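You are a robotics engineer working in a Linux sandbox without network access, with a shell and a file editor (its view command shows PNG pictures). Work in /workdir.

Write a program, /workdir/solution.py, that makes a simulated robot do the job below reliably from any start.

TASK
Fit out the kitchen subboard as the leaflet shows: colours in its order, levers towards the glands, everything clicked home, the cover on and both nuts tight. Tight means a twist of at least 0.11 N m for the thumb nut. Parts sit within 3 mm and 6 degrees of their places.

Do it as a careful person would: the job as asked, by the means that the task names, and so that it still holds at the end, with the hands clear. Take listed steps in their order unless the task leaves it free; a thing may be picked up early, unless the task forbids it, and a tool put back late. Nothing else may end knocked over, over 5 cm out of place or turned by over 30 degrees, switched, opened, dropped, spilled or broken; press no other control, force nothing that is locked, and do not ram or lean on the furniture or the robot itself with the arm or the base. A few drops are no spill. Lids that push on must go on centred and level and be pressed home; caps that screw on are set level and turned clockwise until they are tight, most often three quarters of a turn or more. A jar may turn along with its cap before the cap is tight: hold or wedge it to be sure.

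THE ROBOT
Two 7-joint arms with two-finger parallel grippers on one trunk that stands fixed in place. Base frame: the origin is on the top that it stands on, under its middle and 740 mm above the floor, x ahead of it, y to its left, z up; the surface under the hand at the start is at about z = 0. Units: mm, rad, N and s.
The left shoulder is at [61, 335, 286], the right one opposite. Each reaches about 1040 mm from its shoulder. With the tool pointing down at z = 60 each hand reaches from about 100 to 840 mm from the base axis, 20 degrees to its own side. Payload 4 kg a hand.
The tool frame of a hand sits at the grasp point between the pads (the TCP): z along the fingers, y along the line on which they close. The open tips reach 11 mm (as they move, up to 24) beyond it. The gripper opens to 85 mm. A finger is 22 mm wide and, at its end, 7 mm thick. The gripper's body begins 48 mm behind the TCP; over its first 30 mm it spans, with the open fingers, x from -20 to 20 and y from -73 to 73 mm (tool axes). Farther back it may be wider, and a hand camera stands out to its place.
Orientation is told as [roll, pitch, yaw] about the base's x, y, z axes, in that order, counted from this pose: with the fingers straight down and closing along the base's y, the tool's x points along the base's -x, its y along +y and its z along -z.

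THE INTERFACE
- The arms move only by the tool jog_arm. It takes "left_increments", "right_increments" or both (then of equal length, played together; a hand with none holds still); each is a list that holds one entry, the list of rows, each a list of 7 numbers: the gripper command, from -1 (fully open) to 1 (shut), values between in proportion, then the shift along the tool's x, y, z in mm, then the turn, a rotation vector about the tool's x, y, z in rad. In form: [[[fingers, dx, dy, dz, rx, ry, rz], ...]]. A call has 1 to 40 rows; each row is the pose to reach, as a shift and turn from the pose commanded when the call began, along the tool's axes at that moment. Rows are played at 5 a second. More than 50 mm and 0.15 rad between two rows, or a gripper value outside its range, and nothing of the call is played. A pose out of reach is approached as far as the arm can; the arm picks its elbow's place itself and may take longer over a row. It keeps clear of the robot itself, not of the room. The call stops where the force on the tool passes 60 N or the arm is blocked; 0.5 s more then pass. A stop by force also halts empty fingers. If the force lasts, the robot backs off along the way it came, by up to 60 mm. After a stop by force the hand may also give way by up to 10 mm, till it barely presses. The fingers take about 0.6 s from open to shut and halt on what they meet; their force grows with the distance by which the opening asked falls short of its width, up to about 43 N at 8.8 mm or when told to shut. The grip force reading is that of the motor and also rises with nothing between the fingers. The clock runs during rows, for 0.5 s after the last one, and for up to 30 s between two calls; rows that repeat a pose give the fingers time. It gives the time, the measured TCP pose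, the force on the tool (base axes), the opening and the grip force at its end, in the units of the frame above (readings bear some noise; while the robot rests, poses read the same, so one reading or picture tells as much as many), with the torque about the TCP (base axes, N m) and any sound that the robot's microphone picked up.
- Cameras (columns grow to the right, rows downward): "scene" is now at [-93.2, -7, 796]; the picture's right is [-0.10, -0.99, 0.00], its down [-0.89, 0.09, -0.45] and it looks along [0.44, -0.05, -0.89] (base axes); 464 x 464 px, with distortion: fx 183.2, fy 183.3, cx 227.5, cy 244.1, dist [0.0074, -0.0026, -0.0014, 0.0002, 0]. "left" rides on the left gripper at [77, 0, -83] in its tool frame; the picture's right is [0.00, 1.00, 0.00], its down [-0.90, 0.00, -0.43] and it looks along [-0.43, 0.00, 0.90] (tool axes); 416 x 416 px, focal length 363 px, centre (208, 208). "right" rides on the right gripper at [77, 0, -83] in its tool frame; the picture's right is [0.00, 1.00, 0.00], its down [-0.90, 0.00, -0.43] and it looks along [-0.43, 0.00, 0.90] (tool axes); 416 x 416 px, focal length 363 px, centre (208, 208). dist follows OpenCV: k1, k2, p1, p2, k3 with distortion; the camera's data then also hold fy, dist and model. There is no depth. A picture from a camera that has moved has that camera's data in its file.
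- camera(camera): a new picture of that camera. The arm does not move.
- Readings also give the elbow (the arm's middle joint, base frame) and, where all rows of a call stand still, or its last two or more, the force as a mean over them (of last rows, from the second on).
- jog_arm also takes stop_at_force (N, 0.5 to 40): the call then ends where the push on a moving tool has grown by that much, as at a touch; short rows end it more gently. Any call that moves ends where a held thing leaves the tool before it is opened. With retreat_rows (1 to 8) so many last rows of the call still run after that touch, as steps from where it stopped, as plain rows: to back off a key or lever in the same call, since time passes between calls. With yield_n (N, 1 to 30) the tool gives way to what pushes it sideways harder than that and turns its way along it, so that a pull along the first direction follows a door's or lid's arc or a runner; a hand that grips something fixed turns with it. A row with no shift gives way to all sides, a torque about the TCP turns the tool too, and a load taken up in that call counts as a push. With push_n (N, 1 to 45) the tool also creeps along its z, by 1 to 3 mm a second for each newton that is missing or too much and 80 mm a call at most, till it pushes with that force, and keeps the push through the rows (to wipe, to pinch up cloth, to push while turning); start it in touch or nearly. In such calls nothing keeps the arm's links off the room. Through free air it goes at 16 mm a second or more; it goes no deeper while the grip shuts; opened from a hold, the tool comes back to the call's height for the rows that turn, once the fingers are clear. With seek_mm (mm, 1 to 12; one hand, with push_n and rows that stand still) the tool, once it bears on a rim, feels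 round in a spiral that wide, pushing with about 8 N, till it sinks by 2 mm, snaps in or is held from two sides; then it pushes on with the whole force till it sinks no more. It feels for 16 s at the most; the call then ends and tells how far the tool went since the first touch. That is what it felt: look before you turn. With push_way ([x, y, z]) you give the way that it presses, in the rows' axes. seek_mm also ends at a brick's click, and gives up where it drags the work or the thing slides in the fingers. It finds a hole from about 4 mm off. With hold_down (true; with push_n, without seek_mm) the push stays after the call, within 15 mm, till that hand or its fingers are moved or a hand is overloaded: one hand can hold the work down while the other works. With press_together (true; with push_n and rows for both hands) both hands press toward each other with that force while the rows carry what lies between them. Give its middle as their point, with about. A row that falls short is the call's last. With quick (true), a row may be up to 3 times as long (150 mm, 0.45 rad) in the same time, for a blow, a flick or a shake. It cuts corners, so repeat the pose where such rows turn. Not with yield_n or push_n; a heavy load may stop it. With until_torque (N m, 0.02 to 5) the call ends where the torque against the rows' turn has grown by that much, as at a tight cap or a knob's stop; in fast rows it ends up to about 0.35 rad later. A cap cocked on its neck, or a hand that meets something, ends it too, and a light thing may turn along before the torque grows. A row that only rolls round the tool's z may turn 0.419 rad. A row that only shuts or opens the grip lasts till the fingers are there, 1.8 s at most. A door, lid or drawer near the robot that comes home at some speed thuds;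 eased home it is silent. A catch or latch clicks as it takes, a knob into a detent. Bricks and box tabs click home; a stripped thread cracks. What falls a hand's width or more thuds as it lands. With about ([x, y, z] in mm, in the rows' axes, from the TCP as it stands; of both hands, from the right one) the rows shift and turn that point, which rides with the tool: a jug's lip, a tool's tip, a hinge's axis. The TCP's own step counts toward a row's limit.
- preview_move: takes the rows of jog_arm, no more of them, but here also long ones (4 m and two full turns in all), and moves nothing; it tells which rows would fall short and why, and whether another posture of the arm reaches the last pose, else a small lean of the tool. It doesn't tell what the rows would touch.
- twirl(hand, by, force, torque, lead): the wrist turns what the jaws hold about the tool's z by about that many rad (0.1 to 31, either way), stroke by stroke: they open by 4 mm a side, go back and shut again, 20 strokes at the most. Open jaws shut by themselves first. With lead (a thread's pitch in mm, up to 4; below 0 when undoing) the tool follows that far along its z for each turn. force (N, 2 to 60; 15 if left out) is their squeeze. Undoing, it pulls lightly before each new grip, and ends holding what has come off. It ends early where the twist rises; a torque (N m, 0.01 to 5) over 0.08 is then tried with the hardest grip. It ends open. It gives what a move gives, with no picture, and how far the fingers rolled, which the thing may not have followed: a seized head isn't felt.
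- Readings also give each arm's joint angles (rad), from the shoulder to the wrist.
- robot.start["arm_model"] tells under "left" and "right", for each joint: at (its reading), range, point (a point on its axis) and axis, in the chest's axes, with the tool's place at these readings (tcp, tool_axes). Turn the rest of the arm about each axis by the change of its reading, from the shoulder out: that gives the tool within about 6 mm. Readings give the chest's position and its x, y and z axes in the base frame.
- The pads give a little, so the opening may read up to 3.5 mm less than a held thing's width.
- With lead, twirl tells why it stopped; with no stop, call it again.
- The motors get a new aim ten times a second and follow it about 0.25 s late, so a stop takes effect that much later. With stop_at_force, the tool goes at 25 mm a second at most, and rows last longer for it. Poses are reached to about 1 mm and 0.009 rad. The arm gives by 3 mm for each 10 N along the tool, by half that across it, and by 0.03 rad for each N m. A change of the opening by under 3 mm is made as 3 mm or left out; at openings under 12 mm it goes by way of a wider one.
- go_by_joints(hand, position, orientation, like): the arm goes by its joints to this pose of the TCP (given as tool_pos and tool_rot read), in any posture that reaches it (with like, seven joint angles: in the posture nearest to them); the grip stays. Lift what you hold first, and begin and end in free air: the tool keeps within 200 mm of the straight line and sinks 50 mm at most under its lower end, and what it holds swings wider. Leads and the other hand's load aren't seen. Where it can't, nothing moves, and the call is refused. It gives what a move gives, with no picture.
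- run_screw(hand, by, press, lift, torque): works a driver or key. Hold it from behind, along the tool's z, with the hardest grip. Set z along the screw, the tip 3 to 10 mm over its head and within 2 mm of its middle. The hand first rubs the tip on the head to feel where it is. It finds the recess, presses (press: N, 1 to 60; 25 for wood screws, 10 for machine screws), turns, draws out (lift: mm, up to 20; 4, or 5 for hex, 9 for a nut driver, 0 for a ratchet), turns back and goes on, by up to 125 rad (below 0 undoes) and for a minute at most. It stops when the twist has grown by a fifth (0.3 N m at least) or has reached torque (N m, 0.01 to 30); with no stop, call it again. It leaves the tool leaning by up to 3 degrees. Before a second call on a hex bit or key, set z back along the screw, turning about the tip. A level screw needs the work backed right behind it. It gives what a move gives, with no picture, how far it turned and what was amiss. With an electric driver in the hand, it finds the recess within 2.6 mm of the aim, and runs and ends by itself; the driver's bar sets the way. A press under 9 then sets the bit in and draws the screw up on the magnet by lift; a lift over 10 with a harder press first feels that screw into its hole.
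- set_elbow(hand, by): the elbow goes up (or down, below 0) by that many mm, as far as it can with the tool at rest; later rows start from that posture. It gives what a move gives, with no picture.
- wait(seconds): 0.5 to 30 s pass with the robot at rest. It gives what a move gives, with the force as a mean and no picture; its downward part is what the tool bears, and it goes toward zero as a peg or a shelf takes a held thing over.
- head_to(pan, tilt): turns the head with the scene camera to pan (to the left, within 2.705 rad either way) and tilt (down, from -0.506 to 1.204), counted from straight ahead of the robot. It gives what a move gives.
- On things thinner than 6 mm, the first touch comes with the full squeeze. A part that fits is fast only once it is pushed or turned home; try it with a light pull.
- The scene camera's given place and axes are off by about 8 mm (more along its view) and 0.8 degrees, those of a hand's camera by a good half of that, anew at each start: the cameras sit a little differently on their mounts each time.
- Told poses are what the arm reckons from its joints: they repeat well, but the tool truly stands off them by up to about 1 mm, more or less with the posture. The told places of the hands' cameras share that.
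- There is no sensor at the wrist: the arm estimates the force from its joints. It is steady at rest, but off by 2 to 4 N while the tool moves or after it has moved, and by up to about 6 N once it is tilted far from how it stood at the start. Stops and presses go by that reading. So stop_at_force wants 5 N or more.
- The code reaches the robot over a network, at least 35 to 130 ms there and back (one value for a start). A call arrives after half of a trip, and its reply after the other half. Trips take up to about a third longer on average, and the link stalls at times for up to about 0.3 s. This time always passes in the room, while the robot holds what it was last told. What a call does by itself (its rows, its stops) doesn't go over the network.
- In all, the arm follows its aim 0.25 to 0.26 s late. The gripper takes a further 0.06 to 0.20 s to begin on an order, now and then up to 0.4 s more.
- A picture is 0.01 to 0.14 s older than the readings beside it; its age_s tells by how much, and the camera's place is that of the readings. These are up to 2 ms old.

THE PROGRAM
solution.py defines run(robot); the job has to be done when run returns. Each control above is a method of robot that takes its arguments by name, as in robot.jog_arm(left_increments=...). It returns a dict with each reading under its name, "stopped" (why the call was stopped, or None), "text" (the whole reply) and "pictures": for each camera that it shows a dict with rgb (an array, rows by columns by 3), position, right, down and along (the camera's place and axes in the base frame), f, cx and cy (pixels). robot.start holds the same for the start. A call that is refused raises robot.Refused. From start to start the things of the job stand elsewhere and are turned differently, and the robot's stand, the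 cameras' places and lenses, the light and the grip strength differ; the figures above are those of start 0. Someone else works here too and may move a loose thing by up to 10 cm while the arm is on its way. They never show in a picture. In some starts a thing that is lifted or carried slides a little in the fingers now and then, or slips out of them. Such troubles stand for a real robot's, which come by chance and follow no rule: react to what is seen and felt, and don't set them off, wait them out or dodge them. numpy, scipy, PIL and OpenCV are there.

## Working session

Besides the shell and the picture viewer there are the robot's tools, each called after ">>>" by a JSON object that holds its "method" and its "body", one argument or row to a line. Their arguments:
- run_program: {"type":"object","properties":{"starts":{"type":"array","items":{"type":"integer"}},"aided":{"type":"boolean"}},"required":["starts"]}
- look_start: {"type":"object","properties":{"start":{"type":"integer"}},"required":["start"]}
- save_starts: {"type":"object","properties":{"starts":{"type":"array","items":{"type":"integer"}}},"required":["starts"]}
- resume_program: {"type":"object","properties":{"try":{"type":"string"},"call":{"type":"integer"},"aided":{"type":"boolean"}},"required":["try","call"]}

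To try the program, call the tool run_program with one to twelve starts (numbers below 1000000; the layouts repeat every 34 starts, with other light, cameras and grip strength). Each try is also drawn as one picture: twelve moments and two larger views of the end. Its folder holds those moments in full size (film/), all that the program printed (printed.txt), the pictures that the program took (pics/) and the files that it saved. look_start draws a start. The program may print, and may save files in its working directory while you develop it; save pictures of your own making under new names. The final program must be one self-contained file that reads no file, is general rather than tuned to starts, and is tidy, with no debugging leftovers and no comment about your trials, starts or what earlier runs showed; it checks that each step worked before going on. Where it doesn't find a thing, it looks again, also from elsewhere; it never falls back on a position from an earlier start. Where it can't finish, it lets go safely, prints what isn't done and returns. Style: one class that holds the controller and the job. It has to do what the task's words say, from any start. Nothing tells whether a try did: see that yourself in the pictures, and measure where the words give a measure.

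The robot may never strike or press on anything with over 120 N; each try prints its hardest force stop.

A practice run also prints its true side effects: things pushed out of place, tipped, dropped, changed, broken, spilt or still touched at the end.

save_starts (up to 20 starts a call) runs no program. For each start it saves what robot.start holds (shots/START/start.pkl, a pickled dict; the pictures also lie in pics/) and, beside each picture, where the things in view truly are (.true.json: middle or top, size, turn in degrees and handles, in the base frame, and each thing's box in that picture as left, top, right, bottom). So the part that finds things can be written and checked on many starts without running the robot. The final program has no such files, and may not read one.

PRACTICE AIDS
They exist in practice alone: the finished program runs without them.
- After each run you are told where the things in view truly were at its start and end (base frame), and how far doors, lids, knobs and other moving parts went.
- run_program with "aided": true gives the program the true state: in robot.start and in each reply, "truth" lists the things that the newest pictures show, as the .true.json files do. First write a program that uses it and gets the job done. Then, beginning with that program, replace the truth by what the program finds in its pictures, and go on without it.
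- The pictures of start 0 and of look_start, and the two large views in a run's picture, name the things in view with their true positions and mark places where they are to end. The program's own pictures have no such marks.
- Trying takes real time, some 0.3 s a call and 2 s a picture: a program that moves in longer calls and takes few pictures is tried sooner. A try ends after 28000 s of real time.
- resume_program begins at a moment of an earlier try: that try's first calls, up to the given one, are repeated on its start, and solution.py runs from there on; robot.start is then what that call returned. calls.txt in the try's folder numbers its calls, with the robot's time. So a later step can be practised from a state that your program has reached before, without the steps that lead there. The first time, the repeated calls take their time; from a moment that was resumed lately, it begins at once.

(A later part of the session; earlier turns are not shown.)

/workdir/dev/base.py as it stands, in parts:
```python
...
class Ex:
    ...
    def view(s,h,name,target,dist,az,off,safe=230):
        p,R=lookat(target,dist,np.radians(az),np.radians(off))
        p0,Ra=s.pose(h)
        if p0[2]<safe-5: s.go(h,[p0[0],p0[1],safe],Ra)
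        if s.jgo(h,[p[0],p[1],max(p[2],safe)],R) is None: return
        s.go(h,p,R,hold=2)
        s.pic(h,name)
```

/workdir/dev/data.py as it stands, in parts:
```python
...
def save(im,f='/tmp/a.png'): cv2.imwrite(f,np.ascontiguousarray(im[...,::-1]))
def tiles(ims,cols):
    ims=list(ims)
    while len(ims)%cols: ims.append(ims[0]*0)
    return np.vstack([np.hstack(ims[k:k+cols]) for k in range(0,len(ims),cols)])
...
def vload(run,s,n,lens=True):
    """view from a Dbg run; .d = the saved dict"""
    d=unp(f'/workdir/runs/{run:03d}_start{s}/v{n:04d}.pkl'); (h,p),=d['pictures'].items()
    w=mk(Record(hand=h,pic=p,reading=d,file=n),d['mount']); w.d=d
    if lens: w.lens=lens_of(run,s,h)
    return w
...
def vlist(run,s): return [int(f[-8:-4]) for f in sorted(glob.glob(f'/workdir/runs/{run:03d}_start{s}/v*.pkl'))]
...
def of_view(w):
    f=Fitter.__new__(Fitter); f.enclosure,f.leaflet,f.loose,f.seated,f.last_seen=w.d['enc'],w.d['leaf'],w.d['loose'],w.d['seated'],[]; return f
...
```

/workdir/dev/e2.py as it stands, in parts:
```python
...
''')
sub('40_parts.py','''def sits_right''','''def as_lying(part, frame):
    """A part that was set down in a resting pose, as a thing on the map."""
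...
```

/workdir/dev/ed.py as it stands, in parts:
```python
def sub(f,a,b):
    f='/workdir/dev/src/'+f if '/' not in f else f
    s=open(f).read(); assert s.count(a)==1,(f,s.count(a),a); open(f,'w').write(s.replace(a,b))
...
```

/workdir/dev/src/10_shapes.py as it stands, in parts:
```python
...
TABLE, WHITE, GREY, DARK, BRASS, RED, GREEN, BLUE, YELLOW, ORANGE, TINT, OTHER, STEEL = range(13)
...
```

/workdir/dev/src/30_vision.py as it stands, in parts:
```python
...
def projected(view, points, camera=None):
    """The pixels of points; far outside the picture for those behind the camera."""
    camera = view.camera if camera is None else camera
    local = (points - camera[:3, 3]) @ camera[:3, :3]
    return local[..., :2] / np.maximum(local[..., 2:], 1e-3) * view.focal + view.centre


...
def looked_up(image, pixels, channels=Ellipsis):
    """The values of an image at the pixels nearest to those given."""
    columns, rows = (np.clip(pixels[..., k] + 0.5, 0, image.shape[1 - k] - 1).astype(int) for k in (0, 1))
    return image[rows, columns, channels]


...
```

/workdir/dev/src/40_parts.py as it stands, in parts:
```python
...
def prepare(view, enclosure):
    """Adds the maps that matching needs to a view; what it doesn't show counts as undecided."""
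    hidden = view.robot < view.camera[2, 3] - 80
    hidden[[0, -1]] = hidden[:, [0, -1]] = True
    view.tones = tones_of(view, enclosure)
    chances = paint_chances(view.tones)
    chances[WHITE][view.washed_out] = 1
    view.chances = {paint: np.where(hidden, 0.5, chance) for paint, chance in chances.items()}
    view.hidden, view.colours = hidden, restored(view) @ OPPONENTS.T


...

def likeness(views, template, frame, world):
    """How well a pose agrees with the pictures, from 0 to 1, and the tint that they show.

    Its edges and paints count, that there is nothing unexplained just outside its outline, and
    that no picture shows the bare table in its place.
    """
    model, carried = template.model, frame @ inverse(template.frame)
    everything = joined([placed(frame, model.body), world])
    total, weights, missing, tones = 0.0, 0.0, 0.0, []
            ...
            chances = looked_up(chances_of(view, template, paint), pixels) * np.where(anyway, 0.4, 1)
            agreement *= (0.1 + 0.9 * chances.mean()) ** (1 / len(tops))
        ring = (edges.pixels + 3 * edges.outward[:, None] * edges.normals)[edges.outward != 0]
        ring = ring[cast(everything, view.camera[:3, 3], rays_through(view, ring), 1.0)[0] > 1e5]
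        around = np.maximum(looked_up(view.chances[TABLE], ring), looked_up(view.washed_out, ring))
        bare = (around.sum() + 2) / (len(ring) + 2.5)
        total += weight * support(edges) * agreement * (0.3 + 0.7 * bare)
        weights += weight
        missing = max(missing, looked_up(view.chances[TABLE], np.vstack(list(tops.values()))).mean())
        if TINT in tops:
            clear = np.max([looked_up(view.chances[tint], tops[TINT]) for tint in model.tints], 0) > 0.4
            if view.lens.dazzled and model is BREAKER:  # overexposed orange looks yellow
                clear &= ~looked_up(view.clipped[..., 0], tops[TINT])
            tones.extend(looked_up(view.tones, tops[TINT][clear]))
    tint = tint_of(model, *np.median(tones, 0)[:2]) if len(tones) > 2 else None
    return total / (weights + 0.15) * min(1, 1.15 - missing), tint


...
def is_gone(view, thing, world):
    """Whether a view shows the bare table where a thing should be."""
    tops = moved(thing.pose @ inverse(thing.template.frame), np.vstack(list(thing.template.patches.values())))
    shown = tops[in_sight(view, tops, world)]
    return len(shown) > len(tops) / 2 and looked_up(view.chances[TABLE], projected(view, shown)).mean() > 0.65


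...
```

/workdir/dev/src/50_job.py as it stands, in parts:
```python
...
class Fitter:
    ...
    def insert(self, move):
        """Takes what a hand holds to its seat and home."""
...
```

```bash
cd /workdir; sed -n 481,995p dev/src/50_job.py
```

```text
        return sorted(things, key=lambda thing: -thing.score)

    def explore(self, most_views, views, places):
        """Looks over the table till all parts are known, first near some places. Adds to the views so far."""
        distances = np.linalg.norm(self.cells - self.enclosure.pose[:3, 3], axis=1)
        chances = 0.1 + np.exp(-(distances / 600) ** 4)
        for place in places:
            chances += 40 * np.exp(-(np.linalg.norm((self.cells - place)[:, :2], axis=1) / 110) ** 2)
        appeal = [np.full(len(outlook.tools), 0.1 if outlook.arm.lens.dazzled else 1.0) for outlook in self.outlooks]
        for count in range(most_views):
            if not self.missing():
                break
            if leads := self.leads(self.glimpses if count % 3 == 2 else []):
                self.inspect(leads[0])
                continue
            merits = [weights * (outlook.cells @ (chances * self.unseen)) / self.seconds_to(outlook.arm, outlook.angles)
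                      for outlook, weights in zip(self.outlooks, appeal)]
            side = int(np.argmax([merit.max() for merit in merits]))
            outlook, tool = self.outlooks[side], self.outlooks[side].tools[merits[side].argmax()]
            appeal[side] *= 1 - np.exp(-((outlook.tools - tool)[:, :3] ** 2 @ (2, 2, 2, 1e-4)).sum(1))
            if view := self.look_from(outlook.arm, tool):
                views[:] = views[-MOST_VIEWS:] + [view]
                self.take_stock(views)

    def close_views(self, middle, loose, arms, count, distances=(220, 290, 380)):
        """Arms and tool poses for looking at a point past some things, each from another side."""
        world = self.body(loose)
        choices = [(arm, tool) for arm in arms
                   for tool in self.viewpoints(arm, [middle], distances, (-0.2, 0.1, 0.3, 0.5, 0.7), 10)]
        cameras = np.array([tool @ arm.mount for arm, tool in choices]).reshape(-1, 4, 4)
        ranges, rays = np.linalg.norm(cameras[:, :3, 3] - middle, axis=1), cameras[:, :3, 2]
        costs = np.array([self.seconds_to(arm, postures(arm.hand, tool[None])[0])[0] + 130 * arm.lens.dazzled
                          for arm, tool in choices])
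        costs += ranges / 6 + 60 * rays[:, 2] + 200 * (cast(world, cameras[:, :3, 3], rays, 6)[0] < ranges - 20)
        for _ in choices[:count]:
            best = costs.argmin()
            costs += 50 * np.exp(-(np.linalg.norm(rays - rays[best], axis=1) / 0.35) ** 2)
            yield choices[best]

    def look_round(self, middle, loose, count, distances=(220, 290, 380)):
        """Views of a point from several sides, each taken when it is asked for."""
        choices = self.close_views(middle, loose, self.arms, count, distances)
        return (view for choice in choices if (view := self.look_from(*choice)))

    def inspect(self, thing):
        """Makes sure what a thing is and how it lies. One that hides its colour is taken for a missing one."""
        views = list(self.look_round(middle_of(thing), self.others(thing), 2))
        for count in range(len(views)):
            self.take_stock(views[:count + 1], thing if count == len(views) - 1 else None)
        for other in self.loose:
            if other is thing or overlap(other, thing):
                tints = (step.tint for step in self.missing() if step.shape is other.shape)
                other.tint, other.inspected = other.tint or next(tints, None), True
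        self.glimpses = [other for other in self.glimpses if math.dist(middle_of(other), middle_of(thing)) > 40]

    def hunt(self, place):
        """Looks closely round a place for missing parts that lie askew, on or in other things.

        Those that are plain to see go on the map. Returns the best guesses for the others.
        """
        inward = (self.enclosure.pose[:3, 3] - place) * (1, 1, 0)
        middle = place * (1, 1, 0) + inward * 70 / max(np.linalg.norm(inward), 140) + 45 * Z
        distances = (400, 470) if any(step.shape is COVER for step in self.missing()) else (280, 350)
        views, guesses = list(self.look_round(middle, self.loose, 5, distances)), []
        for count in range(len(views)):
            self.take_stock(views[:count + 1])
        self.loose = [thing for thing in self.loose
                      if is_sure(thing) and not is_refuted(views, thing, self.body(self.others(thing)))]
        for step in sorted(self.missing(), key=lambda step: -step.shape.radius)[:3 * (len(views) > 2)]:
            for stray in strays_in(views, middle, step, joined([self.body(self.loose), TABLE_TOP])):
                if stray.inspected or all(math.dist(middle_of(stray), spot) > 20 for spot in self.empty_places):
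                    (self.loose if stray.inspected else guesses).append(stray)
                    break
        return [stray for stray in guesses if stray.score > 0.12]

    def search(self):
        """Finds parts that have slipped or been moved: on the open table if they are there, else by hunting."""
        places, views, guesses = [self.enclosure.pose[:3, 3]] + self.last_slip + self.last_seen, [], []
        self.glimpses, self.unseen = [], np.ones(len(self.cells))
        for turn, count in enumerate((3, 6, 6, 10, 10, 10)):
            self.explore(count, views, self.last_seen or places)
            for stray in sorted(guesses, key=lambda stray: -stray.score) if turn > 1 else ():
                taken = any(other.stray and overlap(stray, other) for other in self.loose)
                if not taken and name_of(stray) in map(name_of, self.missing()):
                    stray.inspected = True
                    self.loose = [thing for thing in self.loose if is_sure(thing)] + [stray]
            if not self.missing() or turn == 5:
                break
            guesses += self.hunt(places[-1 - turn % len(places)] + self.random.normal(0, 20 * turn, 3))
        self.last_seen = []

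    def measure(self, arm):
        """Finds how a hand holds its load; after the first time, by how it looked then. Returns the view."""
        view, held = self.picture(arm), arm.held
        fingers = placed(view.tool, hand_model(round(held.width)).fingers)
        world, frame = joined([grown(fingers, 0.7), self.body(self.loose)]), view.tool @ held.pose
        close = Record(**vars(view) | {"robot": NO_ROBOT})
        if held.looks:
            frame = found_in_fingers(close, held.looks, frame, world)
        else:
            frame = fitted([close], held.shape, frame, (1.5, 1, 0.6), HELD_FAST, world, view.tool[:3, [2, 0, 1]])
            held.looks = photographed(close, held.shape, frame, world)
        held.pose = inverse(view.tool) @ frame
        return view

    def enclosure_in(self, view, things):
        """The enclosure's pose as a close view shows it, which cancels the arm's own small errors."""
        world = grown(joined(bodies_of(self.seated + things)), 1.5)
        return fitted([view], ENCLOSURE, self.enclosure.pose, (1.5, 1, 0.6), NEARLY_KNOWN, world)

    # ---- planning

    def efforts(self, arm, frames, grasps, tilt_cost):
        """The cost of each grasp of a thing at each of some poses, which all have the same side up."""
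        tilts = tilts_over_table(frames[0], grasps)
        usable = np.nonzero(np.isfinite(tilts))[0]
        result = np.full((len(frames), len(tilts)), np.inf)
        if len(usable):
            tools = (frames[:, None] @ grasps.poses[usable]).reshape(-1, 4, 4)
            ease = postures(arm.hand, tools)[1]
            costs = np.where(ease > 0, 8 * np.exp(-abs(ease) / 15), np.inf)
            for tool in arm.setbacks:
                costs += 20 * np.exp(-((tools - tool)[:, :3] ** 2 @ (10, 10, 10, 1e-4)).sum(1))
            result[:, usable] = costs.reshape(len(frames), -1) + tilt_cost * tilts[usable] ** 2
        return result

    def transfer(self, scene, model, thing, arms, grasps, goals, goal_costs, step=None):
        """The best move that takes a thing, or what is in hand already, to one of some poses."""
        options = []
        for number, arm in enumerate(arms):
            taking = grasps.costs + (self.efforts(arm, thing.pose[None], grasps, 14)[0] if thing else 0)
            usable = np.nonzero(np.isfinite(taking))[0]
            putting = self.efforts(arm, goals, some_of(grasps, usable), 40 if step else 14)
            totals = taking[usable] + goal_costs[:, None] + putting + 2 * arm.parked + 20 * arm.lens.dazzled
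            goal, index = np.nonzero(np.isfinite(totals))
            options += zip(totals[goal, index].tolist(), [number] * len(goal), goal.tolist(), usable[index].tolist())

        @lru_cache(None)
        def way(number, goal, index):
            frame, seating = (thing.pose, None) if goal is None else (goals[goal], step)
            return access(arms[number].hand, scene, model, frame, grasps.poses[index], grasps.widths[index], seating)

        @lru_cache(None)
        def cramped(goal, index):
            frame = thing.pose if goal is None else goals[goal]
            return is_cramped(scene, frame @ grasps.poses[index], grasps.widths[index])

        @lru_cache(None)
        def snug(index):
            return is_snug(model, grasps.poses[index], grasps.widths[index])

        moves = []
        for cost, number, goal, index in sorted(options):
            if len(moves) > 7 or moves and cost > moves[0].cost or way.cache_info().misses > 3000:
                break
            if thing and cramped(None, index) or cramped(goal, index) or not arms[number].held and snug(index):
                continue
            take = way(number, None, index) if thing else None
            if (take or not thing) and (put := way(number, goal, index)):
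                moves.append(Record(arm=arms[number], thing=thing, grasp=grasps.poses[index], take=take, put=put,
                                    width=grasps.widths[index], step=step, rough=False,
                                    cost=cost + put.cost + (take.cost if take else 0)))
                moves.sort(key=lambda move: move.cost)
        return moves[0] if moves else None

    def to_seat(self, step, thing):
        """How far a loose thing is from the room that a step's part takes up in its seat."""
        part = Record(shape=step.shape, pose=self.enclosure.pose @ step.seat)
        return min(gaps(placed(one.pose, one.shape.body), moved(two.pose, two.shape.outline), 150).min()
                   for one, two in ((part, thing), (thing, part)))

    def seating(self, step, thing, arms, loose=()):
        """The best move that takes a thing, or one that is in hand, past others straight to a step's seat."""
        if any(self.to_seat(step, other) < 3 for other in loose):
            return None
        grasps = GRASPS[step.shape.name]
        usable = tilts_over_table(step.seat, grasps) < (0.06 if step.shape is NUT else MOST_SEATING_TILT)
        if step.shape is NUT:
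            usable &= np.linalg.norm(grasps.poses[:, :2, 3], axis=1) < 1.5
        seats = self.enclosure.pose @ step.seat @ np.array(step.shape.symmetries)
        scene = self.scene(list(loose))
        return self.transfer(scene, step.shape, thing, arms, some_of(grasps, usable), seats, np.zeros(len(seats)), step)

    def open_spots(self, model, thing, loose):
        """Places on the table with room for a thing among others, and costs for those that are tight or awkward."""
        spots = moved(self.enclosure.pose, grid(np.arange(-500, 501, 40), np.arange(-340, 261, 40), [0]))
        spots[:, 2] = RELEASE_HEIGHT
        world = joined([self.body(loose), self.tall_things()])
        room = np.min([gaps(world, spots + height * Z, 300) for height in (0, 25, 90)], 0) - model.radius
        spans = np.linalg.norm((spots[:, None] - list(SHOULDERS.values()))[..., :2], axis=2)
        costs = 20 * np.exp(-abs(room) / 25) + (((spans - 460) / 110) ** 2).sum(1)
        costs += np.maximum(240 - spots[:, 0], 0) / 6
        for place in self.spots_tried + ([middle_of(thing)] if thing else []):
            costs += 15 * np.exp(-(np.linalg.norm(spots - place, axis=1) / 100) ** 2)
        return spots[room > 8], costs[room > 8]

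    def onward_grasps(self, step, rest):
        """By which arms and grasps a part goes on from a resting pose: to its seat, or upright."""
        if rest[2, 2] > 0.9:
            moves = [self.seating(step, None, [arm]) for arm in self.arms]
            return [(move.arm, only(move.grasp, move.width, move.cost)) for move in moves if move]
        grasps = GRASPS[step.shape.name]
        tilts = [tilts_over_table(frame, grasps) for frame in (rest, pose(RELEASE_HEIGHT * Z))]
        costs = grasps.costs + 14 * np.square(tilts).sum(0)
        return [(arm, some_of(grasps, [costs.argmin()])) for arm in self.arms if np.isfinite(costs.min())]

    def staging(self, model, thing, arms, grasps, step=None, loose=None):
        """The best move that sets a thing down in the open: upright if it can, and handy for a step."""
        loose = self.others(thing) if loose is None else loose
        scene, (spots, spot_costs) = self.scene(loose), self.open_spots(model, thing, loose)
        for up in model.ups if len(spots) else ():
            rests = [turned(Z, k * math.tau / 12) @ resting(model, up) for k in range(12)]
            frames = np.array([pose(spot) @ rest for spot in spots for rest in rests])
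            lying, costs = pose(-RELEASE_HEIGHT * Z) @ frames, np.repeat(spot_costs, len(rests))
            onward = self.onward_grasps(step, rests[0]) if step else []
            options = [grasp.costs[0] + self.efforts(arm, lying, grasp, 14)[:, 0] for arm, grasp in onward]
            costs += np.min(options + [np.full(len(frames), 90)], 0)
            order = np.argsort(costs)
            handy = (k for k in order[:500] if not onward or any(
                np.isfinite(option[k]) and access(arm.hand, scene, model, lying[k], grasp.poses[0], grasp.widths[0])
                for (arm, grasp), option in zip(onward, options)))
            turns = np.array(model.symmetries[::max(model.folds // 2, 1)])[:1 if up[2] else 2]
            for some in list(itertools.islice(handy, 80)), order[:1600:11]:
                goals = (frames[some, None] @ turns).reshape(-1, 4, 4)
                if len(goals) and (move := self.transfer(scene, model, thing, arms, grasps, goals,
                                                         np.repeat(costs[some], len(turns)))):
                    return move
        return None

    def dumping(self, model, frame, thing, arms, grasps):
        """The best move that lowers a thing to the open table just as it hangs, to lie as it will."""
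        scene = self.scene(self.others(thing), rough=True)
        spots, costs = self.open_spots(model, thing, self.others(thing))
        free = (k for k in np.argsort(grasps.costs)
                if not (thing and is_cramped(scene, frame @ grasps.poses[k], grasps.widths[k] + 7.5)))
        grasps, best = some_of(grasps, list(itertools.islice(free, 400))), np.argsort(costs)[:10]
        rests = [pose(10 * Z, k * math.tau / 8 * Z) @ resting(model, frame[2, :3]) for k in range(8)]
        goals = np.array([pose(spot) @ rest for spot in spots[best] for rest in rests])
        if len(goals) and (move := self.transfer(scene, model, thing, arms, grasps, goals, np.repeat(costs[best], 8))):
            move.rough = True
            return move
        return None

    def freeing(self, thing, step, depth=2):
        """A move that takes a thing into the open, or else one that takes away what hinders that."""
        model, grasps = thing.shape, GRASPS[thing.shape.name]
        if move := self.staging(model, thing, self.arms, grasps, step):
            return move
        if depth and (move := self.staging(model, thing, self.arms, grasps, loose=[])):
            for other in self.others(thing):
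                if not access(move.arm.hand, self.scene([other]), model, thing.pose, move.grasp, move.width):
                    if clearing := self.freeing(other, None, depth - 1):
                        return clearing
        return None if model is COVER else self.dumping(model, thing.pose, thing, self.arms, rough_grasps(thing))

    def plan(self, step):
        """The next move for a step: to the seat if there is one, else one that prepares for that."""
        things = [thing for thing in self.loose if thing.stray]
        if not things:
            things = self.candidates(step)[:sum(name_of(other) == name_of(step) for other in self.steps)]
            moves = (self.seating(step, thing, self.arms, self.others(thing)) for thing in things)
            if move := min(filter(None, moves), key=lambda move: move.cost, default=None):
                return move
            if not self.seating(step, None, self.arms, self.loose):
                things = sorted(self.loose, key=lambda thing: self.to_seat(step, thing))[:2]
        for thing in things:
            if move := self.freeing(thing, step if thing.shape is step.shape else None):
                return move
        self.forget(things[0])
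        raise RuntimeError(f"no way to take hold of the {name_of(things[0])} was found")

    # ---- handling

    def approach(self, move):
        """Brings a hand over a thing and looks at it once more. Returns the thing and the access to it."""
        arm, known, hover = move.arm, move.thing, move.take.empty[-1]
        if known.stray:
            self.travel(arm, hover)
            return known, move.take
        viewer, outlook, camera = arm, hover, hover @ arm.mount
        ray = (middle_of(known) - camera[:3, 3]) / math.dist(middle_of(known), camera[:3, 3])
        if arm.lens.dazzled or ray[2] > -0.7 or ray @ camera[:3, 2] < 0.92:
            viewers = self.arms if arm.lens.dazzled else [arm]
            viewer, outlook = next(self.close_views(middle_of(known), self.others(known), viewers, 1), (arm, hover))
        self.set_opening(viewer, WIDEST_OPENING)
        self.travel(viewer, outlook)
        self.take_stock([self.picture(viewer)], known)
        matches = [(apart(thing.pose @ turn, known.pose), thing, thing.pose @ turn)
                   for thing in self.candidates(known) for turn in known.shape.symmetries]
        matches = [(angle, thing, frame) for (shift, angle), thing, frame in matches if shift < 20 and angle < 0.3]
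        require(matches, f"the {name_of(known)} wasn't where it had been")
        _, thing, frame = min(matches, key=lambda match: match[0])
        scene = self.scene(self.others(thing), 0.7, move.rough)
        if not (take := access(arm.hand, scene, thing.shape, frame, move.grasp, move.width)):
            arm.setbacks.append(move.take.tool)
            raise RuntimeError(f"the {name_of(thing)} couldn't be taken as planned")
        if outlook is not hover:
            self.travel(arm, take.empty[-1])
        return thing, take

    def pick(self, move):
        """Takes hold of a thing and lifts it."""
        arm, (thing, take) = move.arm, self.approach(move)
        self.set_opening(arm, take.opening)
        arm.exit = take.empty
        try:
            self.creep(arm, take.empty[::-1])
            error = inverse(take.tool) @ self.tool(arm.hand)
            self.set_opening(arm, 0)
            require(self.width(arm) > 5 if move.rough else -4.5 < self.width(arm) - move.width < 2.5,
                    f"the fingers missed the {name_of(thing)}")
        except RuntimeError:
            self.set_opening(arm, take.opening)
            self.forget(thing)
            self.empty_places.append(middle_of(thing))
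            arm.setbacks.append(take.tool)
            raise
        grasp = move.grasp @ pose(error[:3, 3] * (1, 0, 1), turn_of(error) * Y)
        arm.held = Record(shape=thing.shape, tint=thing.tint, width=move.width, pose=inverse(grasp), looks=None,
                          rough=move.rough or thing.stray)
        self.loose, arm.exit = self.others(thing), take.loaded
        if not arm.held.rough:
            self.measure(arm)
        self.withdraw(arm)

    def release(self, arm, put):
        """Lets go of a thing and takes the hand away, at first straight back from where it really is."""
        arm.held, arm.exit = None, put.empty
        self.set_opening(arm, put.opening)
        arm.exit = [arm.aim @ inverse(put.tool) @ put.empty[1], put.empty[-1]]
        self.withdraw(arm)

    def lower(self, arm, frame, beyond):
        """Lowers a load towards a pose till it touches. Returns how far over that pose it then is."""
        self.follow(arm, [pose(-beyond * Z) @ frame @ inverse(arm.held.pose)], stop_at_force=7)
        return self.height_over(arm, frame)

    def height_over(self, arm, frame):
        return (self.tool(arm.hand) @ arm.held.pose - frame)[2, 3]

    def put_down(self, move):
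        """Sets what a hand holds down on the table. What it holds only roughly has to be looked for there."""
        arm, held, put, frame = move.arm, move.arm.held, move.put, move.put.frame
        self.spots_tried.append(frame[:3, 3])
        self.travel(arm, put.loaded[-1])
        if not held.rough:
            self.measure(arm)
            scene, grasp = self.scene(self.loose, 1), inverse(held.pose)
            ways = (access(arm.hand, scene, held.shape, pose(lift * Z) @ frame, grasp, held.width)
                    for lift in (0, 1.5, 3))
            require(put := next(filter(None, ways), None), f"the {name_of(held)} has slid in the fingers")
        arm.exit = put.loaded
        self.creep(arm, put.loaded[::-1])
        if self.lower(arm, frame, 25 if held.rough else 10) > 4 and not held.rough:
            arm.setbacks.append(put.tool)
            raise RuntimeError("something is in the way on the table")
        if held.rough:
            self.last_seen.append(frame[:3, 3])
        else:
            self.loose.append(as_lying(held, pose(-RELEASE_HEIGHT * Z) @ frame))
        self.release(arm, put)

    def line_up(self, arm, step, frame):
        """Measures a load and the enclosure from where the hand is. Returns the access to the seat."""
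        view, held = self.measure(arm), arm.held
        enclosure = self.enclosure_in(view, [Record(shape=held.shape, pose=view.tool @ held.pose)])
        put = access(arm.hand, self.scene(self.loose, 1), held.shape, frame, inverse(held.pose), held.width, step)
        require(put, f"the {name_of(held)} has slid in the fingers")
        return put, enclosure @ inverse(self.enclosure.pose) @ frame

    def enter(self, move, offset):
        """Lines a load up just over its seat, some way off it, and takes it home. Returns the access if it went."""
        arm, step = move.arm, move.step
        put, seat = self.line_up(arm, step, move.put.frame)
        shift = self.enclosure.pose[:3, :3] @ (min(step.aside, 0.4) + offset[0], offset[1], step.entry)
        arm.exit = [pose(step.entry * Z) @ put.tool] + put.loaded[1:]
        self.settle(arm, pose(shift) @ seat)
        self.lower(arm, pose(shift * (1, 1, 0)) @ seat, 2)
        if self.press(arm, step, seat):
            return put
        self.follow(arm, [pose((step.entry - self.height_over(arm, seat)) * Z) @ arm.aim])
        return None

    def insert(self, move):
        """Takes what a hand holds to its seat and home."""
        arm, step, held = move.arm, move.step, move.arm.held
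        self.travel(arm, move.put.loaded[-1])
        put, seat = self.line_up(arm, step, move.put.frame)
        arm.exit = put.loaded[1:]
        entry = pose(step.aside * self.enclosure.pose[:3, 0] + step.entry * Z) @ seat @ inverse(held.pose)
        self.creep(arm, [pose((arm.aim - entry)[2, 3] * Z) @ entry, entry])
        tries = (self.enter(move, offset) for offset in ((0, 0), (0, 0), (0.8, 1), (0.8, -1), (-1, 0), (1.6, 0)))
        put = next(filter(None, tries), None)
        held.rough = not put
        require(put, f"the {name_of(step)} didn't go in")
        done = step.shape is not NUT or self.tighten(arm, put.tool)
        self.release(arm, put)
        part = Record(shape=step.shape, tint=step.tint, pose=move.put.frame, step=step)
        self.set_opening(arm, WIDEST_OPENING)
        if not (done and self.verified(part, [self.picture(arm)])):
            self.last_seen.append(middle_of(part))
            raise RuntimeError(f"the {name_of(step)} isn't in its place")
        self.seated.append(part)
        self.steps.pop(0)

    def verified(self, part, views):
        """Whether some views, or else closer ones from other sides, show a part in its seat."""
        world = joined(bodies_of([self.enclosure] + [other for other in self.seated if other is not part]))
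        for view in itertools.chain(views, self.look_round(middle_of(part), self.loose, 4)):
            prepare(view, self.enclosure.pose)
            if sits_right([view], part, world):
                return True
        return False

    def tighten(self, arm, tool):
        """Turns a nut down on its stud, with the hand as high as at a pose. Returns whether it proved tight."""
        arm.held = None
        for _ in range(9):
            reply = self.call("twirl", hand=arm.hand, by=31, force=15, torque=NUT_TORQUE, lead=1.0)
            arm.aim, arm.opening = self.tool(arm.hand), self.width(arm)
            if self.width(arm) < 20:
                break
            if "twist" in (reply["stopped"] or "") and reply["fingers rolled"] < 1:
                return True
            self.follow(arm, [pose((tool - arm.aim)[2, 3] * Z) @ arm.aim], stop_at_force=10)
        return False

    def let_go(self, arm):
        """Lowers a load till it touches whatever is under it, and lets go."""
        start, opening = arm.aim, arm.held.width + 8
        self.last_seen.append(start[:3, 3])
        arm.held = None
        self.follow(arm, [pose(-start[2, 3] * Z) @ start], stop_at_force=7)
        self.set_opening(arm, opening)
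        self.follow(arm, [start])

    def recover(self):
        """Gets the hands back up and empty after an attempt has failed."""
        for arm in self.arms:
            for _ in range(4):
                try:
                    self.withdraw(arm)
                    if held := arm.held:
                        grasp = only(inverse(held.pose), held.width)
                        step = self.steps[0] if self.steps[0].shape is held.shape else None
                        move = (self.staging(held.shape, None, [arm], grasp, step)
                                or self.dumping(held.shape, arm.aim @ held.pose, None, [arm], grasp))
                        require(move, "no room to set a part down was found")
                        held.rough |= move.rough
                        self.put_down(move)
                except TROUBLES as trouble:
                    self.note(trouble)
            if arm.held:
                self.let_go(arm)

    # ---- the job

    def recheck(self, parts):
        """Looks at seated parts again, and takes up anew the steps of those that have come out."""
        views = list(self.look_round(np.mean([middle_of(part) for part in parts], 0), self.loose, 1))
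        for part in parts[::-1]:
            if not self.verified(part, views):
                self.seated = [other for other in self.seated if other is not part]
                self.steps.insert(0, part.step)
                self.last_seen.append(middle_of(part))

    def attempt(self, step):
        """Makes one move for a step."""
        move = self.plan(step)
        self.pick(move)
        self.catches -= self.new_clicks()
        if move.step:
            self.insert(move)
        else:
            self.put_down(move)

    def fit(self, step):
        """Works at a step till it is done."""
        searches, self.spots_tried = 0, []
        for _ in range(20):
            try:
                if self.last_seen or any(other is step for other in self.missing()):
                    self.search()
                searches += not self.candidates(step)
                require(self.candidates(step), f"no {name_of(step)} was found")
                self.attempt(step)
            except TROUBLES as trouble:
                self.note(trouble)
                self.recover()
            if not self.steps or self.steps[0] is not step:
                return
            require(searches < 2, f"no {name_of(step)} was found")
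        raise RuntimeError(f"the {name_of(step)} couldn't be fitted")

    def note(self, trouble):
        print(f"Trying again: {trouble}.")

    def run(self):
        try:
            self.survey()
            while self.steps:
                if self.new_clicks() < 0 and self.steps[0].shape is not NUT:
                    self.recheck(self.seated[-3:])
                if self.steps[0].shape is COVER:
                    self.recheck([part for part in self.seated if part.shape is GLAND])
                self.fit(self.steps[0])
        except TROUBLES as trouble:
            print(f"Stopped: {trouble}. Not done: {', '.join(map(name_of, self.steps))}.")
        for arm in self.arms if self.enclosure else ():
            with suppress(*TROUBLES):
                self.park(arm)


def run(robot):
    Fitter(robot).run()
```

```bash
cd /workdir; cat dev/t_bar.py; cat dev/data.py; cat dev/ed.py
```

```text
from data import *
ims=[]
for n in (109,123,125,133,140,147):
    w=vload(31,54,n); f=of_view(w); prepare(w,f.enclosure.pose)
    T=[t for t in w.d['truth'] if 'neutral' in t['name']]; c=T[0]['centre'] if T else (600,-217,7)
    print(n,w.hand,T and {k:T[0][k] for k in ('centre','tilt')})
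    res=[]
    resp=edge_responses(w, round(max(2, 2 * w.focal[0] / w.camera[2, 3]))); resp[w.hidden]=.5
    for t in TEMPLATES:
        if t.model is not BAR: continue
        S=[sighting([w],t,fr,f.body([])) for s,fr in proposals(w,resp,t,lambda p:np.linalg.norm((p-c)[:,:2],axis=1)<45,f.body([]))]
        if S: b=max(S,key=lambda x:x.score); res.append(b); print('   ',told(b),'usual',t.usual)
    ims.append(crop(w,[(BAR,max(res,key=lambda x:x.score).pose)] if res else [],c,70,400))
save(tiles(ims,3))
import pickle,glob,json,os,sys,time
for _f in sorted(glob.glob('/workdir/dev/src/*.py')): exec(compile(open(_f).read(),_f,'exec'),globals())
np.set_printoptions(precision=2,suppress=True,linewidth=170)
STARTS=(1,2,5,6,8,9,10,12,13,15,17,18)
def load(s,run='013'):
    D=f'/workdir/runs/{run}_start{s}'; sc=pickle.load(open(D+'/scene.pkl','rb')); V=[];T={}
    for f in sorted(glob.glob(D+'/v*.pkl')):
        d=pickle.load(open(f,'rb')); (h,p),=d['pictures'].items()
        for t in d.get('truth',[]): T[(t['name'],tuple(t['centre']))]=t
        V.append(Record(hand=h,pic=p,reading=d,kind=f[-7:-4],file=f))
    return sc,V,list(T.values())
def save(im,f='/tmp/a.png'): cv2.imwrite(f,np.ascontiguousarray(im[...,::-1]))
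def tiles(ims,cols):
    ims=list(ims)
    while len(ims)%cols: ims.append(ims[0]*0)
    return np.vstack([np.hstack(ims[k:k+cols]) for k in range(0,len(ims),cols)])
def tool_of(r,h):
    tool=pose(r[h+'_tool_pos']);tool[:3,:3]=Rotation.from_euler('xyz',r[h+'_tool_rot']).as_matrix();return tool@TOOL_DOWN
def mk(v,mount=None,bias=np.zeros(3)):
    w=view_of(v.pic); w.tool=pose(bias)@tool_of(v.reading,v.hand); w.hand=v.hand; w.file=v.file
    w.mount=inverse(w.tool)@w.camera if mount is None else mount
    w.camera=w.tool@w.mount; w.colours=np.float32(w.rgb)@OPPONENTS.T
    bodies=[TRUNK]
    for h in SHOULDERS:
        t=tool_of(v.reading,h); hm=hand_model(round(min(85,v.reading[h+'_gripper_width'])))
        el=np.array(v.reading[h+'_elbow']); wr=t[:3,3]-HAND_LENGTH*t[:3,2]
        bodies+=[beam(SHOULDERS[h],el,55),beam(el,wr,50),placed(t,hm.fingers if h==v.hand else hm.body)]
    w.robot=depth_map(w,joined(bodies),3)
    return w
def drawn(view,items,S=2,world=None):
    im=cv2.resize((255*(view.rgb/255.)**.8).astype('uint8'),None,fx=S,fy=S,interpolation=cv2.INTER_CUBIC)
    for m,f,*c in items:
        for p in (shown_edges(view,m,f,world).pixels+.5)*S-.5: cv2.circle(im,(int(p[0]*16),int(p[1]*16)),12,c[0] if c else (255,0,255),-1,cv2.LINE_AA,4)
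    return im
NAMES={'cable gland':(GLAND,None),'board cover':(COVER,None),'red main switch':(MODULE,RED),'black safety module':(MODULE,DARK),'green breaker':(BREAKER,GREEN),'blue breaker':(BREAKER,BLUE),'orange breaker':(BREAKER,ORANGE),'yellow breaker':(BREAKER,YELLOW),'end bracket':(BRACKET,None),'blue neutral bar':(BAR,BLUE),'green earth bar':(BAR,GREEN),'thumb nut':(NUT,None)}
def scene(s):
    f='/tmp/scene%d.pk'%s
    if os.path.exists(f): return pickle.load(open(f,'rb'))
    sc,V,T=load(s); cal=pickle.load(open('/workdir/dev/cal.pk','rb'))[s]
    W=[mk(v,cal[v.hand][0]) for v in V]
    for w,v in zip(W,V): w.kind=v.kind
    r=(cal['left'][1],sc['leaf'],W,T); pickle.dump(r,open(f,'wb')); return r
BYNAME={m.name:m for m in KINDS}
def crop(w,items,c,half=40,S=400):
    p=np.clip(projected(w,np.array(c,float)).astype(int),half,415-half); k=S/(2*half)
    im=cv2.resize((255*(w.rgb/255.)**.7).astype('uint8')[p[1]-half:p[1]+half,p[0]-half:p[0]+half],(S,S),interpolation=cv2.INTER_CUBIC)
    for m,f in items:
        for q in (shown_edges(w,m,f).pixels+.5-(p-half))*k-.5: cv2.circle(im,(int(q[0]*16),int(q[1]*16)),14,(255,0,255),-1,cv2.LINE_AA,4)
    return im
def bestviews(W,c,n,world=None):
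    c=np.array(c,float); return sorted([w for w in W if in_sight(w,c[None],world)[0] and within(w,projected(w,c),25)],key=lambda w:math.dist(w.camera[:3,3],c))[:n]
STATICS = [ENCLOSURE, LEAFLET, *KINDS, *TEMPLATES]
class Un(pickle.Unpickler):
    def persistent_load(self, k): return STATICS[k]
def unp(f): return Un(open(f,'rb')).load()
def vload(run,s,n,lens=True):
    """view from a Dbg run; .d = the saved dict"""
    d=unp(f'/workdir/runs/{run:03d}_start{s}/v{n:04d}.pkl'); (h,p),=d['pictures'].items()
    w=mk(Record(hand=h,pic=p,reading=d,file=n),d['mount']); w.d=d
    if lens: w.lens=lens_of(run,s,h)
    return w
@lru_cache(None)
def lens_of(run,s,h):
    W=[w for w in (vload(run,s,n,False) for n in vlist(run,s)[:14]) if w.hand==h] or [vload(run,s,vlist(run,s)[0],False)]
    t,g=table_looks(W,W[0].d["enc"].pose,of_view(W[0]).body([])); return Record(table_tone=t,dazzled=g>.6,glare=g)
def vlist(run,s): return [int(f[-8:-4]) for f in sorted(glob.glob(f'/workdir/runs/{run:03d}_start{s}/v*.pkl'))]
class Fake:
    class Refused(Exception): pass
def state(run,s,n):
    f=Fitter.__new__(Fitter); f.robot=Fake(); vars(f).update(unp(f'/workdir/runs/{run:03d}_start{s}/state{n:04d}.pkl')); return f
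def of_view(w):
    f=Fitter.__new__(Fitter); f.enclosure,f.leaflet,f.loose,f.seated,f.last_seen=w.d['enc'],w.d['leaf'],w.d['loose'],w.d['seated'],[]; return f
def r1(v, n=1): return np.round(np.array(v, float), n).tolist()
def told(t):
    m = middle_of(t); return f"{name_of(t)}@{r1(m)} yaw{math.degrees(math.atan2(t.pose[1,0],t.pose[0,0])):.0f} up{r1(t.pose[2,:3],0)} s{getattr(t,'score',0):.2f}"
def sub(f,a,b):
    f='/workdir/dev/src/'+f if '/' not in f else f
    s=open(f).read(); assert s.count(a)==1,(f,s.count(a),a); open(f,'w').write(s.replace(a,b))
def body(f,start,end,new):
    f='/workdir/dev/src/'+f
    s=open(f).read(); assert s.count(start)==1,(s.count(start),start); i=s.index(start); j=s.index(end,i+1) if end else len(s); open(f,'w').write(s[:i]+new+s[j:])
```

```bash
cd /workdir/dev; export OMP_NUM_THREADS=1; python3 t_bar.py; cp /tmp/a.png /tmp/before.png; grep -n "BRASS" src/10_shapes.py; cat tail.py | head -120
```

```text
109 right []
123 right []
    blue bar@[606.7, -218.0, 10.5] yaw87 up[0.0, -0.0, 1.0] s0.20 usual 1.0
    blue bar@[601.0, -217.4, 7.0] yaw87 up[0.0, 1.0, 0.0] s0.59 usual 1.0
    blue bar@[596.1, -217.0, 10.6] yaw-93 up[0.0, -0.0, -1.0] s0.34 usual 0.8
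125 right []
    blue bar@[601.3, -205.0, 7.0] yaw87 up[-0.0, 1.0, 0.0] s0.18 usual 1.0
    blue bar@[596.9, -214.1, 10.5] yaw-93 up[-0.0, -0.0, -1.0] s0.37 usual 0.8
133 left []
    blue bar@[603.8, -217.6, 10.5] yaw88 up[-0.0, 0.0, 1.0] s0.11 usual 1.0
    blue bar@[600.7, -217.0, 7.0] yaw88 up[-0.0, 1.0, 0.0] s0.70 usual 1.0
    blue bar@[594.6, -216.5, 10.5] yaw-92 up[-0.0, -0.0, -1.0] s0.32 usual 0.8
140 right []
    blue bar@[601.2, -208.2, 7.0] yaw87 up[-0.0, 1.0, 0.0] s0.18 usual 1.0
    blue bar@[597.0, -213.5, 10.5] yaw-93 up[-0.0, -0.0, -1.0] s0.37 usual 0.8
147 left []
    blue bar@[601.0, -217.2, 7.0] yaw85 up[0.0, 1.0, 0.0] s0.32 usual 1.0
    blue bar@[594.2, -216.6, 10.5] yaw-92 up[-0.0, -0.0, -1.0] s0.30 usual 0.8
3:TABLE, WHITE, GREY, DARK, BRASS, RED, GREEN, BLUE, YELLOW, ORANGE, TINT, OTHER, STEEL = range(13)
90:BAR = shape("bar", [chamfered(block(28, 7, (1.5, 13), TINT), (0.9, 0.8)), block(26, 4, (13, 21), BRASS)]


import pickle, time, traceback, os
STATICS = [ENCLOSURE, LEAFLET, *KINDS, *TEMPLATES]
class Pk(pickle.Pickler):
    def persistent_id(self, o):
        if isinstance(o, Record):
            for k, s in enumerate(STATICS):
                if o is s: return k
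class Un(pickle.Unpickler):
    def persistent_load(self, k): return STATICS[k]
def r1(v, n=1): return np.round(np.array(v, float), n).tolist()
def told(t):
    m = middle_of(t); return f"{name_of(t)}@{r1(m)} yaw{math.degrees(math.atan2(t.pose[1,0],t.pose[0,0])):.0f} up{r1(t.pose[2,:3],0)} s{getattr(t,'score',0):.2f}"
class Dbg(Fitter):
    n = 0; shots = 0; trouble = 0
    def say(self, *a):
        with open('log.txt', 'a') as f: print(*a, file=f)
    def call(self, control, **a):
        try: r = super().call(control, **a)
        except RuntimeError as e:
            self.say('   REFUSED', control, str(e.__cause__)[:300]); raise
        self.n += 1
        h = a.get('hand') or ('left' if 'left_increments' in a else 'right' if 'right_increments' in a else None)
        if h:
            o = {k: (r1(v) if isinstance(v, list) else v) for k, v in a.items() if 'incr' not in k and k not in ('hand', 'like', 'orientation', 'position', 'push_way')}
            if 'like' in a: o['dq'] = round(float(abs(np.array(a['like']) - r[h + '_joint angles']).max()), 2)
            rows = a.get(h + '_increments', [[]])[0]
            self.say(f"   {self.n} t{r['clock']:.0f} {h[0]} {control[:3]}", f"{len(rows)}r {r1(rows[-1][1:4])}" if rows else '', o or '', '->', r1(r[h + '_tool_pos']), 'F', r1(r[h + '_wrist_force'], 0), 'w', r[h + '_gripper_width'],
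                     *[f"{k}={r[k]}" for k in ('stopped', 'heard', 'fingers rolled') if r.get(k)])
            if control == 'twirl': self.say('     ', r['text'][-200:].replace('\n', ' | '))
            if 'seek_mm' in a: self.say('     ', r['text'][:300].replace('\n', ' | '))
        return r
    def picture(self, arm):
        v = super().picture(arm)
        d = {k: x for k, x in self.reading.items() if k not in ('text', 'arm_model')}
        d['mount'] = arm.mount; d['held'] = arm.held; d['loose'] = self.loose; d['seated'] = self.seated; d['enc'] = self.enclosure; d['leaf'] = self.leaflet
        with open(f'v{self.n:04d}.pkl', 'wb') as f: Pk(f).dump(d)
        self.say(f'   {self.n} picture', arm.hand); self.shots += 1
        return v
    def checkpoint(self):
        with open(f'state{self.n:04d}.pkl', 'wb') as f: Pk(f).dump({k: v for k, v in vars(self).items() if k not in ('robot', 't0')})
    def survey(self):
        if self.cells is None:
            super().survey()
            self.say('SURVEY', self.reading['clock'], 'pictures', self.shots, 'cpu', round(time.process_time()), 'enc', r1(self.enclosure.pose[:3, 3]), 'missing', [name_of(s) for s in self.missing()])
            for t in self.loose: self.say('  ', told(t))
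    def attempt(self, step):
        self.checkpoint()
        self.say(f'ATTEMPT call {self.n} step {20 - len(self.steps)} {name_of(step)} t{self.reading["clock"]:.0f} cpu {time.process_time():.0f}')
        if UNTIL and 20 - len(self.steps) > UNTIL: raise KeyboardInterrupt
        super().attempt(step)
    def pick(self, m):
        tl = lambda t: round(math.degrees(math.acos(min(1, -t[2, 2]))))
        self.say(' PICK', m.arm.hand, told(m.thing), f'w{m.width} tilt {tl(m.take.tool)}>{tl(m.put.tool)} cost {m.cost:.0f} open {m.take.opening}', 'SEAT' if m.step else 'ROUGH' if m.rough else f'to {r1(m.put.frame[:3,3],0)}')
        super().pick(m)
    def search(self):
        m = self.missing()
        if m: self.checkpoint(); self.say(f'SEARCH call {self.n}', [name_of(s) for s in m], r1(self.last_seen, 0))
        before = list(self.loose); n = self.shots; super().search()
        if m: self.say('FOUND', self.shots - n, 'views', [told(t) + ' STRAY' * t.stray for t in self.loose if not any(o.shape is t.shape and math.dist(middle_of(o), middle_of(t)) < 15 for o in before)], 'missing', [name_of(s) for s in self.missing()])
    def hunt(self, place):
        self.say('  hunt', r1(place, 0), f'cpu {time.process_time():.0f}'); g = super().hunt(place)
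        self.say('  hunted', [told(t) for t in self.loose if t.stray], 'weak', [told(t) for t in g], f'cpu {time.process_time():.0f}'); return g
    def inspect(self, thing):
        self.say('  inspect', told(thing)); super().inspect(thing)
    def verified(self, part, views):
        n = self.shots; ok = super().verified(part, views)
        if self.shots > n or not ok: self.say('VERIFY', self.n, name_of(part), ok, self.shots - n)
        return ok
    def take_stock(self, views, doubted=None):
        before = list(self.loose); super().take_stock(views, doubted)
        if self.cells is not None and len(views) == 1:
            for t in self.loose:
                near = [o for o in before if o.shape is t.shape and math.dist(middle_of(o), middle_of(t)) < 15]
                if not near: self.say('    new', told(t))
                elif near[0] is doubted: self.say('    again', told(t), 'shift', r1(middle_of(t) - middle_of(near[0])))
            for o in before:
                if not any(o.shape is t.shape and math.dist(middle_of(o), middle_of(t)) < 15 for t in self.loose): self.say('    lost', told(o))
    def measure(self, arm):
        before = arm.held.pose; v = super().measure(arm); h = arm.held
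        d = h.pose @ inverse(before)
        fr = v.tool @ h.pose; m = moved(fr, h.shape.middle)
        for t in self.reading.get('truth') or []:
            if math.dist(t['centre'], m) < 12: self.say('    truth-est (tool)', r1((np.array(t['centre']) - m) @ v.tool[:3, :3]), 'tilt', t['tilt'], 'est', round(math.degrees(math.acos(min(1, abs(fr[2, 2])))), 1))
        self.say('    measure shift', r1(moved(h.pose, h.shape.middle) - moved(before, h.shape.middle), 2), 'turn', r1(np.degrees(turn_of(d))), 'support', round(support(matched_edges(v, h.shape, v.tool @ h.pose, 2)), 2))
        return v
    def enclosure_in(self, view, things):
        e = super().enclosure_in(view, things); d = inverse(self.enclosure.pose) @ e
        self.say('    enclosure', r1(d[:3, 3], 2), r1(np.degrees(turn_of(d)), 2)); return e
    def height_over(self, arm, frame):
        h = super().height_over(arm, frame); d = inverse(frame) @ self.tool(arm.hand) @ arm.held.pose
        self.say('    over', r1(d[:3, 3], 2), r1(np.degrees(turn_of(d)))); return h
    def settle(self, arm, frame):
        self.goal = frame; super().settle(arm, frame); self.goal = None
    def follow(self, arm, poses, **o):
        g = getattr(self, 'goal', None)
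        if g is not None and arm.held: d = inverse(g) @ self.tool(arm.hand) @ arm.held.pose; self.say('    settle', r1(d[:3, 3]), r1(np.degrees(turn_of(d))))
        return super().follow(arm, poses, **o)
    def note(self, trouble):
        self.say('TROUBLE', trouble); self.trouble += 1
        if not isinstance(trouble, RuntimeError): self.say('  ' + ''.join(traceback.format_tb(trouble.__traceback__))); print('BUG', repr(trouble))
        self.here = getattr(self, 'here', []) + [len(self.steps)]
        if self.here.count(len(self.steps)) > 6: raise KeyboardInterrupt
class Drops(Dbg):
    dropped = ()
    def insert(self, move):
        s = int(os.getcwd().split('start')[-1]); k = 20 - len(self.steps); rng = np.random.default_rng([s, k])
        if k in self.dropped or rng.random() > (0.6 if move.step.shape in (COVER, NUT, BRACKET) else 0.27): return super().insert(move)
        self.dropped += (k,); arm = move.arm; held = arm.held
        for _ in range(40):
            goal = move.put.loaded[-1].copy(); goal[:2, 3] = (goal[:2, 3] + moved(self.enclosure.pose, (rng.uniform(-200, 200), rng.uniform(-200, 100), 0))[:2]) / 2
            goal = goal @ turned(Z, rng.uniform(-.6, .6)) @ pose(turn=np.r_[rng.uniform(-.15, .15, 2), 0]); goal[2, 3] += rng.uniform(5, 40)
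            if roomy(arm.hand, goal[None], self.around(arm))[0] and gaps(self.tall_things(), moved(goal, hand_model(85).sparse)).min() > 25: break
        self.travel(arm, goal); arm.held = None
        self.set_opening(arm, min(85, held.width + 12)); self.follow(arm, [pose(20 * Z) @ arm.aim]); self.say('DROP', self.n, name_of(held)); arm.held = held
        self.set_opening(arm, 0); self.say('NOT DROPPED'); super().insert(move)
class Flips(Dbg):
    def survey(self):
        super().survey()
```

```bash
cd /workdir/dev; export OMP_NUM_THREADS=1; python3 - <<'E'
from ed import *
sub('40_parts.py','''    chances[WHITE][view.washed_out] = 1
''','''    chances[WHITE][view.washed_out] = 1
    glint = (chances[TABLE] + chances[WHITE]) * np.clip(view.tones[..., 2] / 0.12 - 0.8, 0, 0.8)
    chances[BRASS] = np.maximum(chances[BRASS], glint)
''')
sub('40_parts.py','''        missing = max(missing, looked_up(view.chances[TABLE], np.vstack(list(tops.values()))).mean())
''','''        missing = max(missing, bare_share(view, np.vstack(list(tops.values()))))
''')
sub('40_parts.py','''def likeness(views''','''def bare_share(view, pixels):
    """How many of some pixels show the bare table. Brass that glints has its colour, but is lighter."""
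    return np.minimum(looked_up(view.chances[TABLE], pixels), 1 - looked_up(view.chances[BRASS], pixels)).mean()


def likeness(views''')
sub('40_parts.py','''looked_up(view.chances[TABLE], projected(view, shown)).mean() > 0.65''','''bare_share(view, projected(view, shown)) > 0.65''')
E
python3 t_bar.py; python3 - <<'E'
import sys; sys.path.insert(0,'/workdir/dev')
from data import *
ims=[]
for run,s in ((31,54),(31,21),(31,26),(31,56)):
  try:
    L=vlist(run,s)
    for n in L[2:60:12]:
        w=vload(run,s,n); f=of_view(w); prepare(w,f.enclosure.pose)
        g=np.uint8(255*w.chances[BRASS])[...,None].repeat(3,2)
        ims.append(cv2.resize(np.vstack([w.rgb,g]),None,fx=.5,fy=.5,interpolation=cv2.INTER_AREA))
  except Exception as e: print(run,s,e)
save(tiles(ims,10))
E
```

```text
109 right []
123 right []
    blue bar@[606.7, -218.0, 10.5] yaw87 up[0.0, -0.0, 1.0] s0.20 usual 1.0
    blue bar@[601.0, -217.4, 7.0] yaw87 up[0.0, 1.0, 0.0] s0.59 usual 1.0
    blue bar@[596.1, -217.0, 10.6] yaw-93 up[0.0, -0.0, -1.0] s0.34 usual 0.8
125 right []
    blue bar@[600.7, -217.4, 7.0] yaw87 up[-0.0, 1.0, 0.0] s0.60 usual 1.0
    blue bar@[596.9, -214.1, 10.5] yaw-93 up[-0.0, -0.0, -1.0] s0.37 usual 0.8
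133 left []
    blue bar@[603.8, -217.6, 10.5] yaw88 up[-0.0, 0.0, 1.0] s0.11 usual 1.0
    blue bar@[600.7, -217.0, 7.0] yaw88 up[-0.0, 1.0, 0.0] s0.70 usual 1.0
    blue bar@[594.6, -216.5, 10.5] yaw-92 up[-0.0, -0.0, -1.0] s0.32 usual 0.8
140 right []
    blue bar@[600.8, -216.9, 7.0] yaw87 up[0.0, 1.0, 0.0] s0.59 usual 1.0
    blue bar@[597.0, -213.5, 10.5] yaw-93 up[-0.0, -0.0, -1.0] s0.37 usual 0.8
147 left []
    blue bar@[601.0, -217.2, 7.0] yaw85 up[0.0, 1.0, 0.0] s0.32 usual 1.0
    blue bar@[594.2, -216.6, 10.5] yaw-92 up[-0.0, -0.0, -1.0] s0.30 usual 0.8
```

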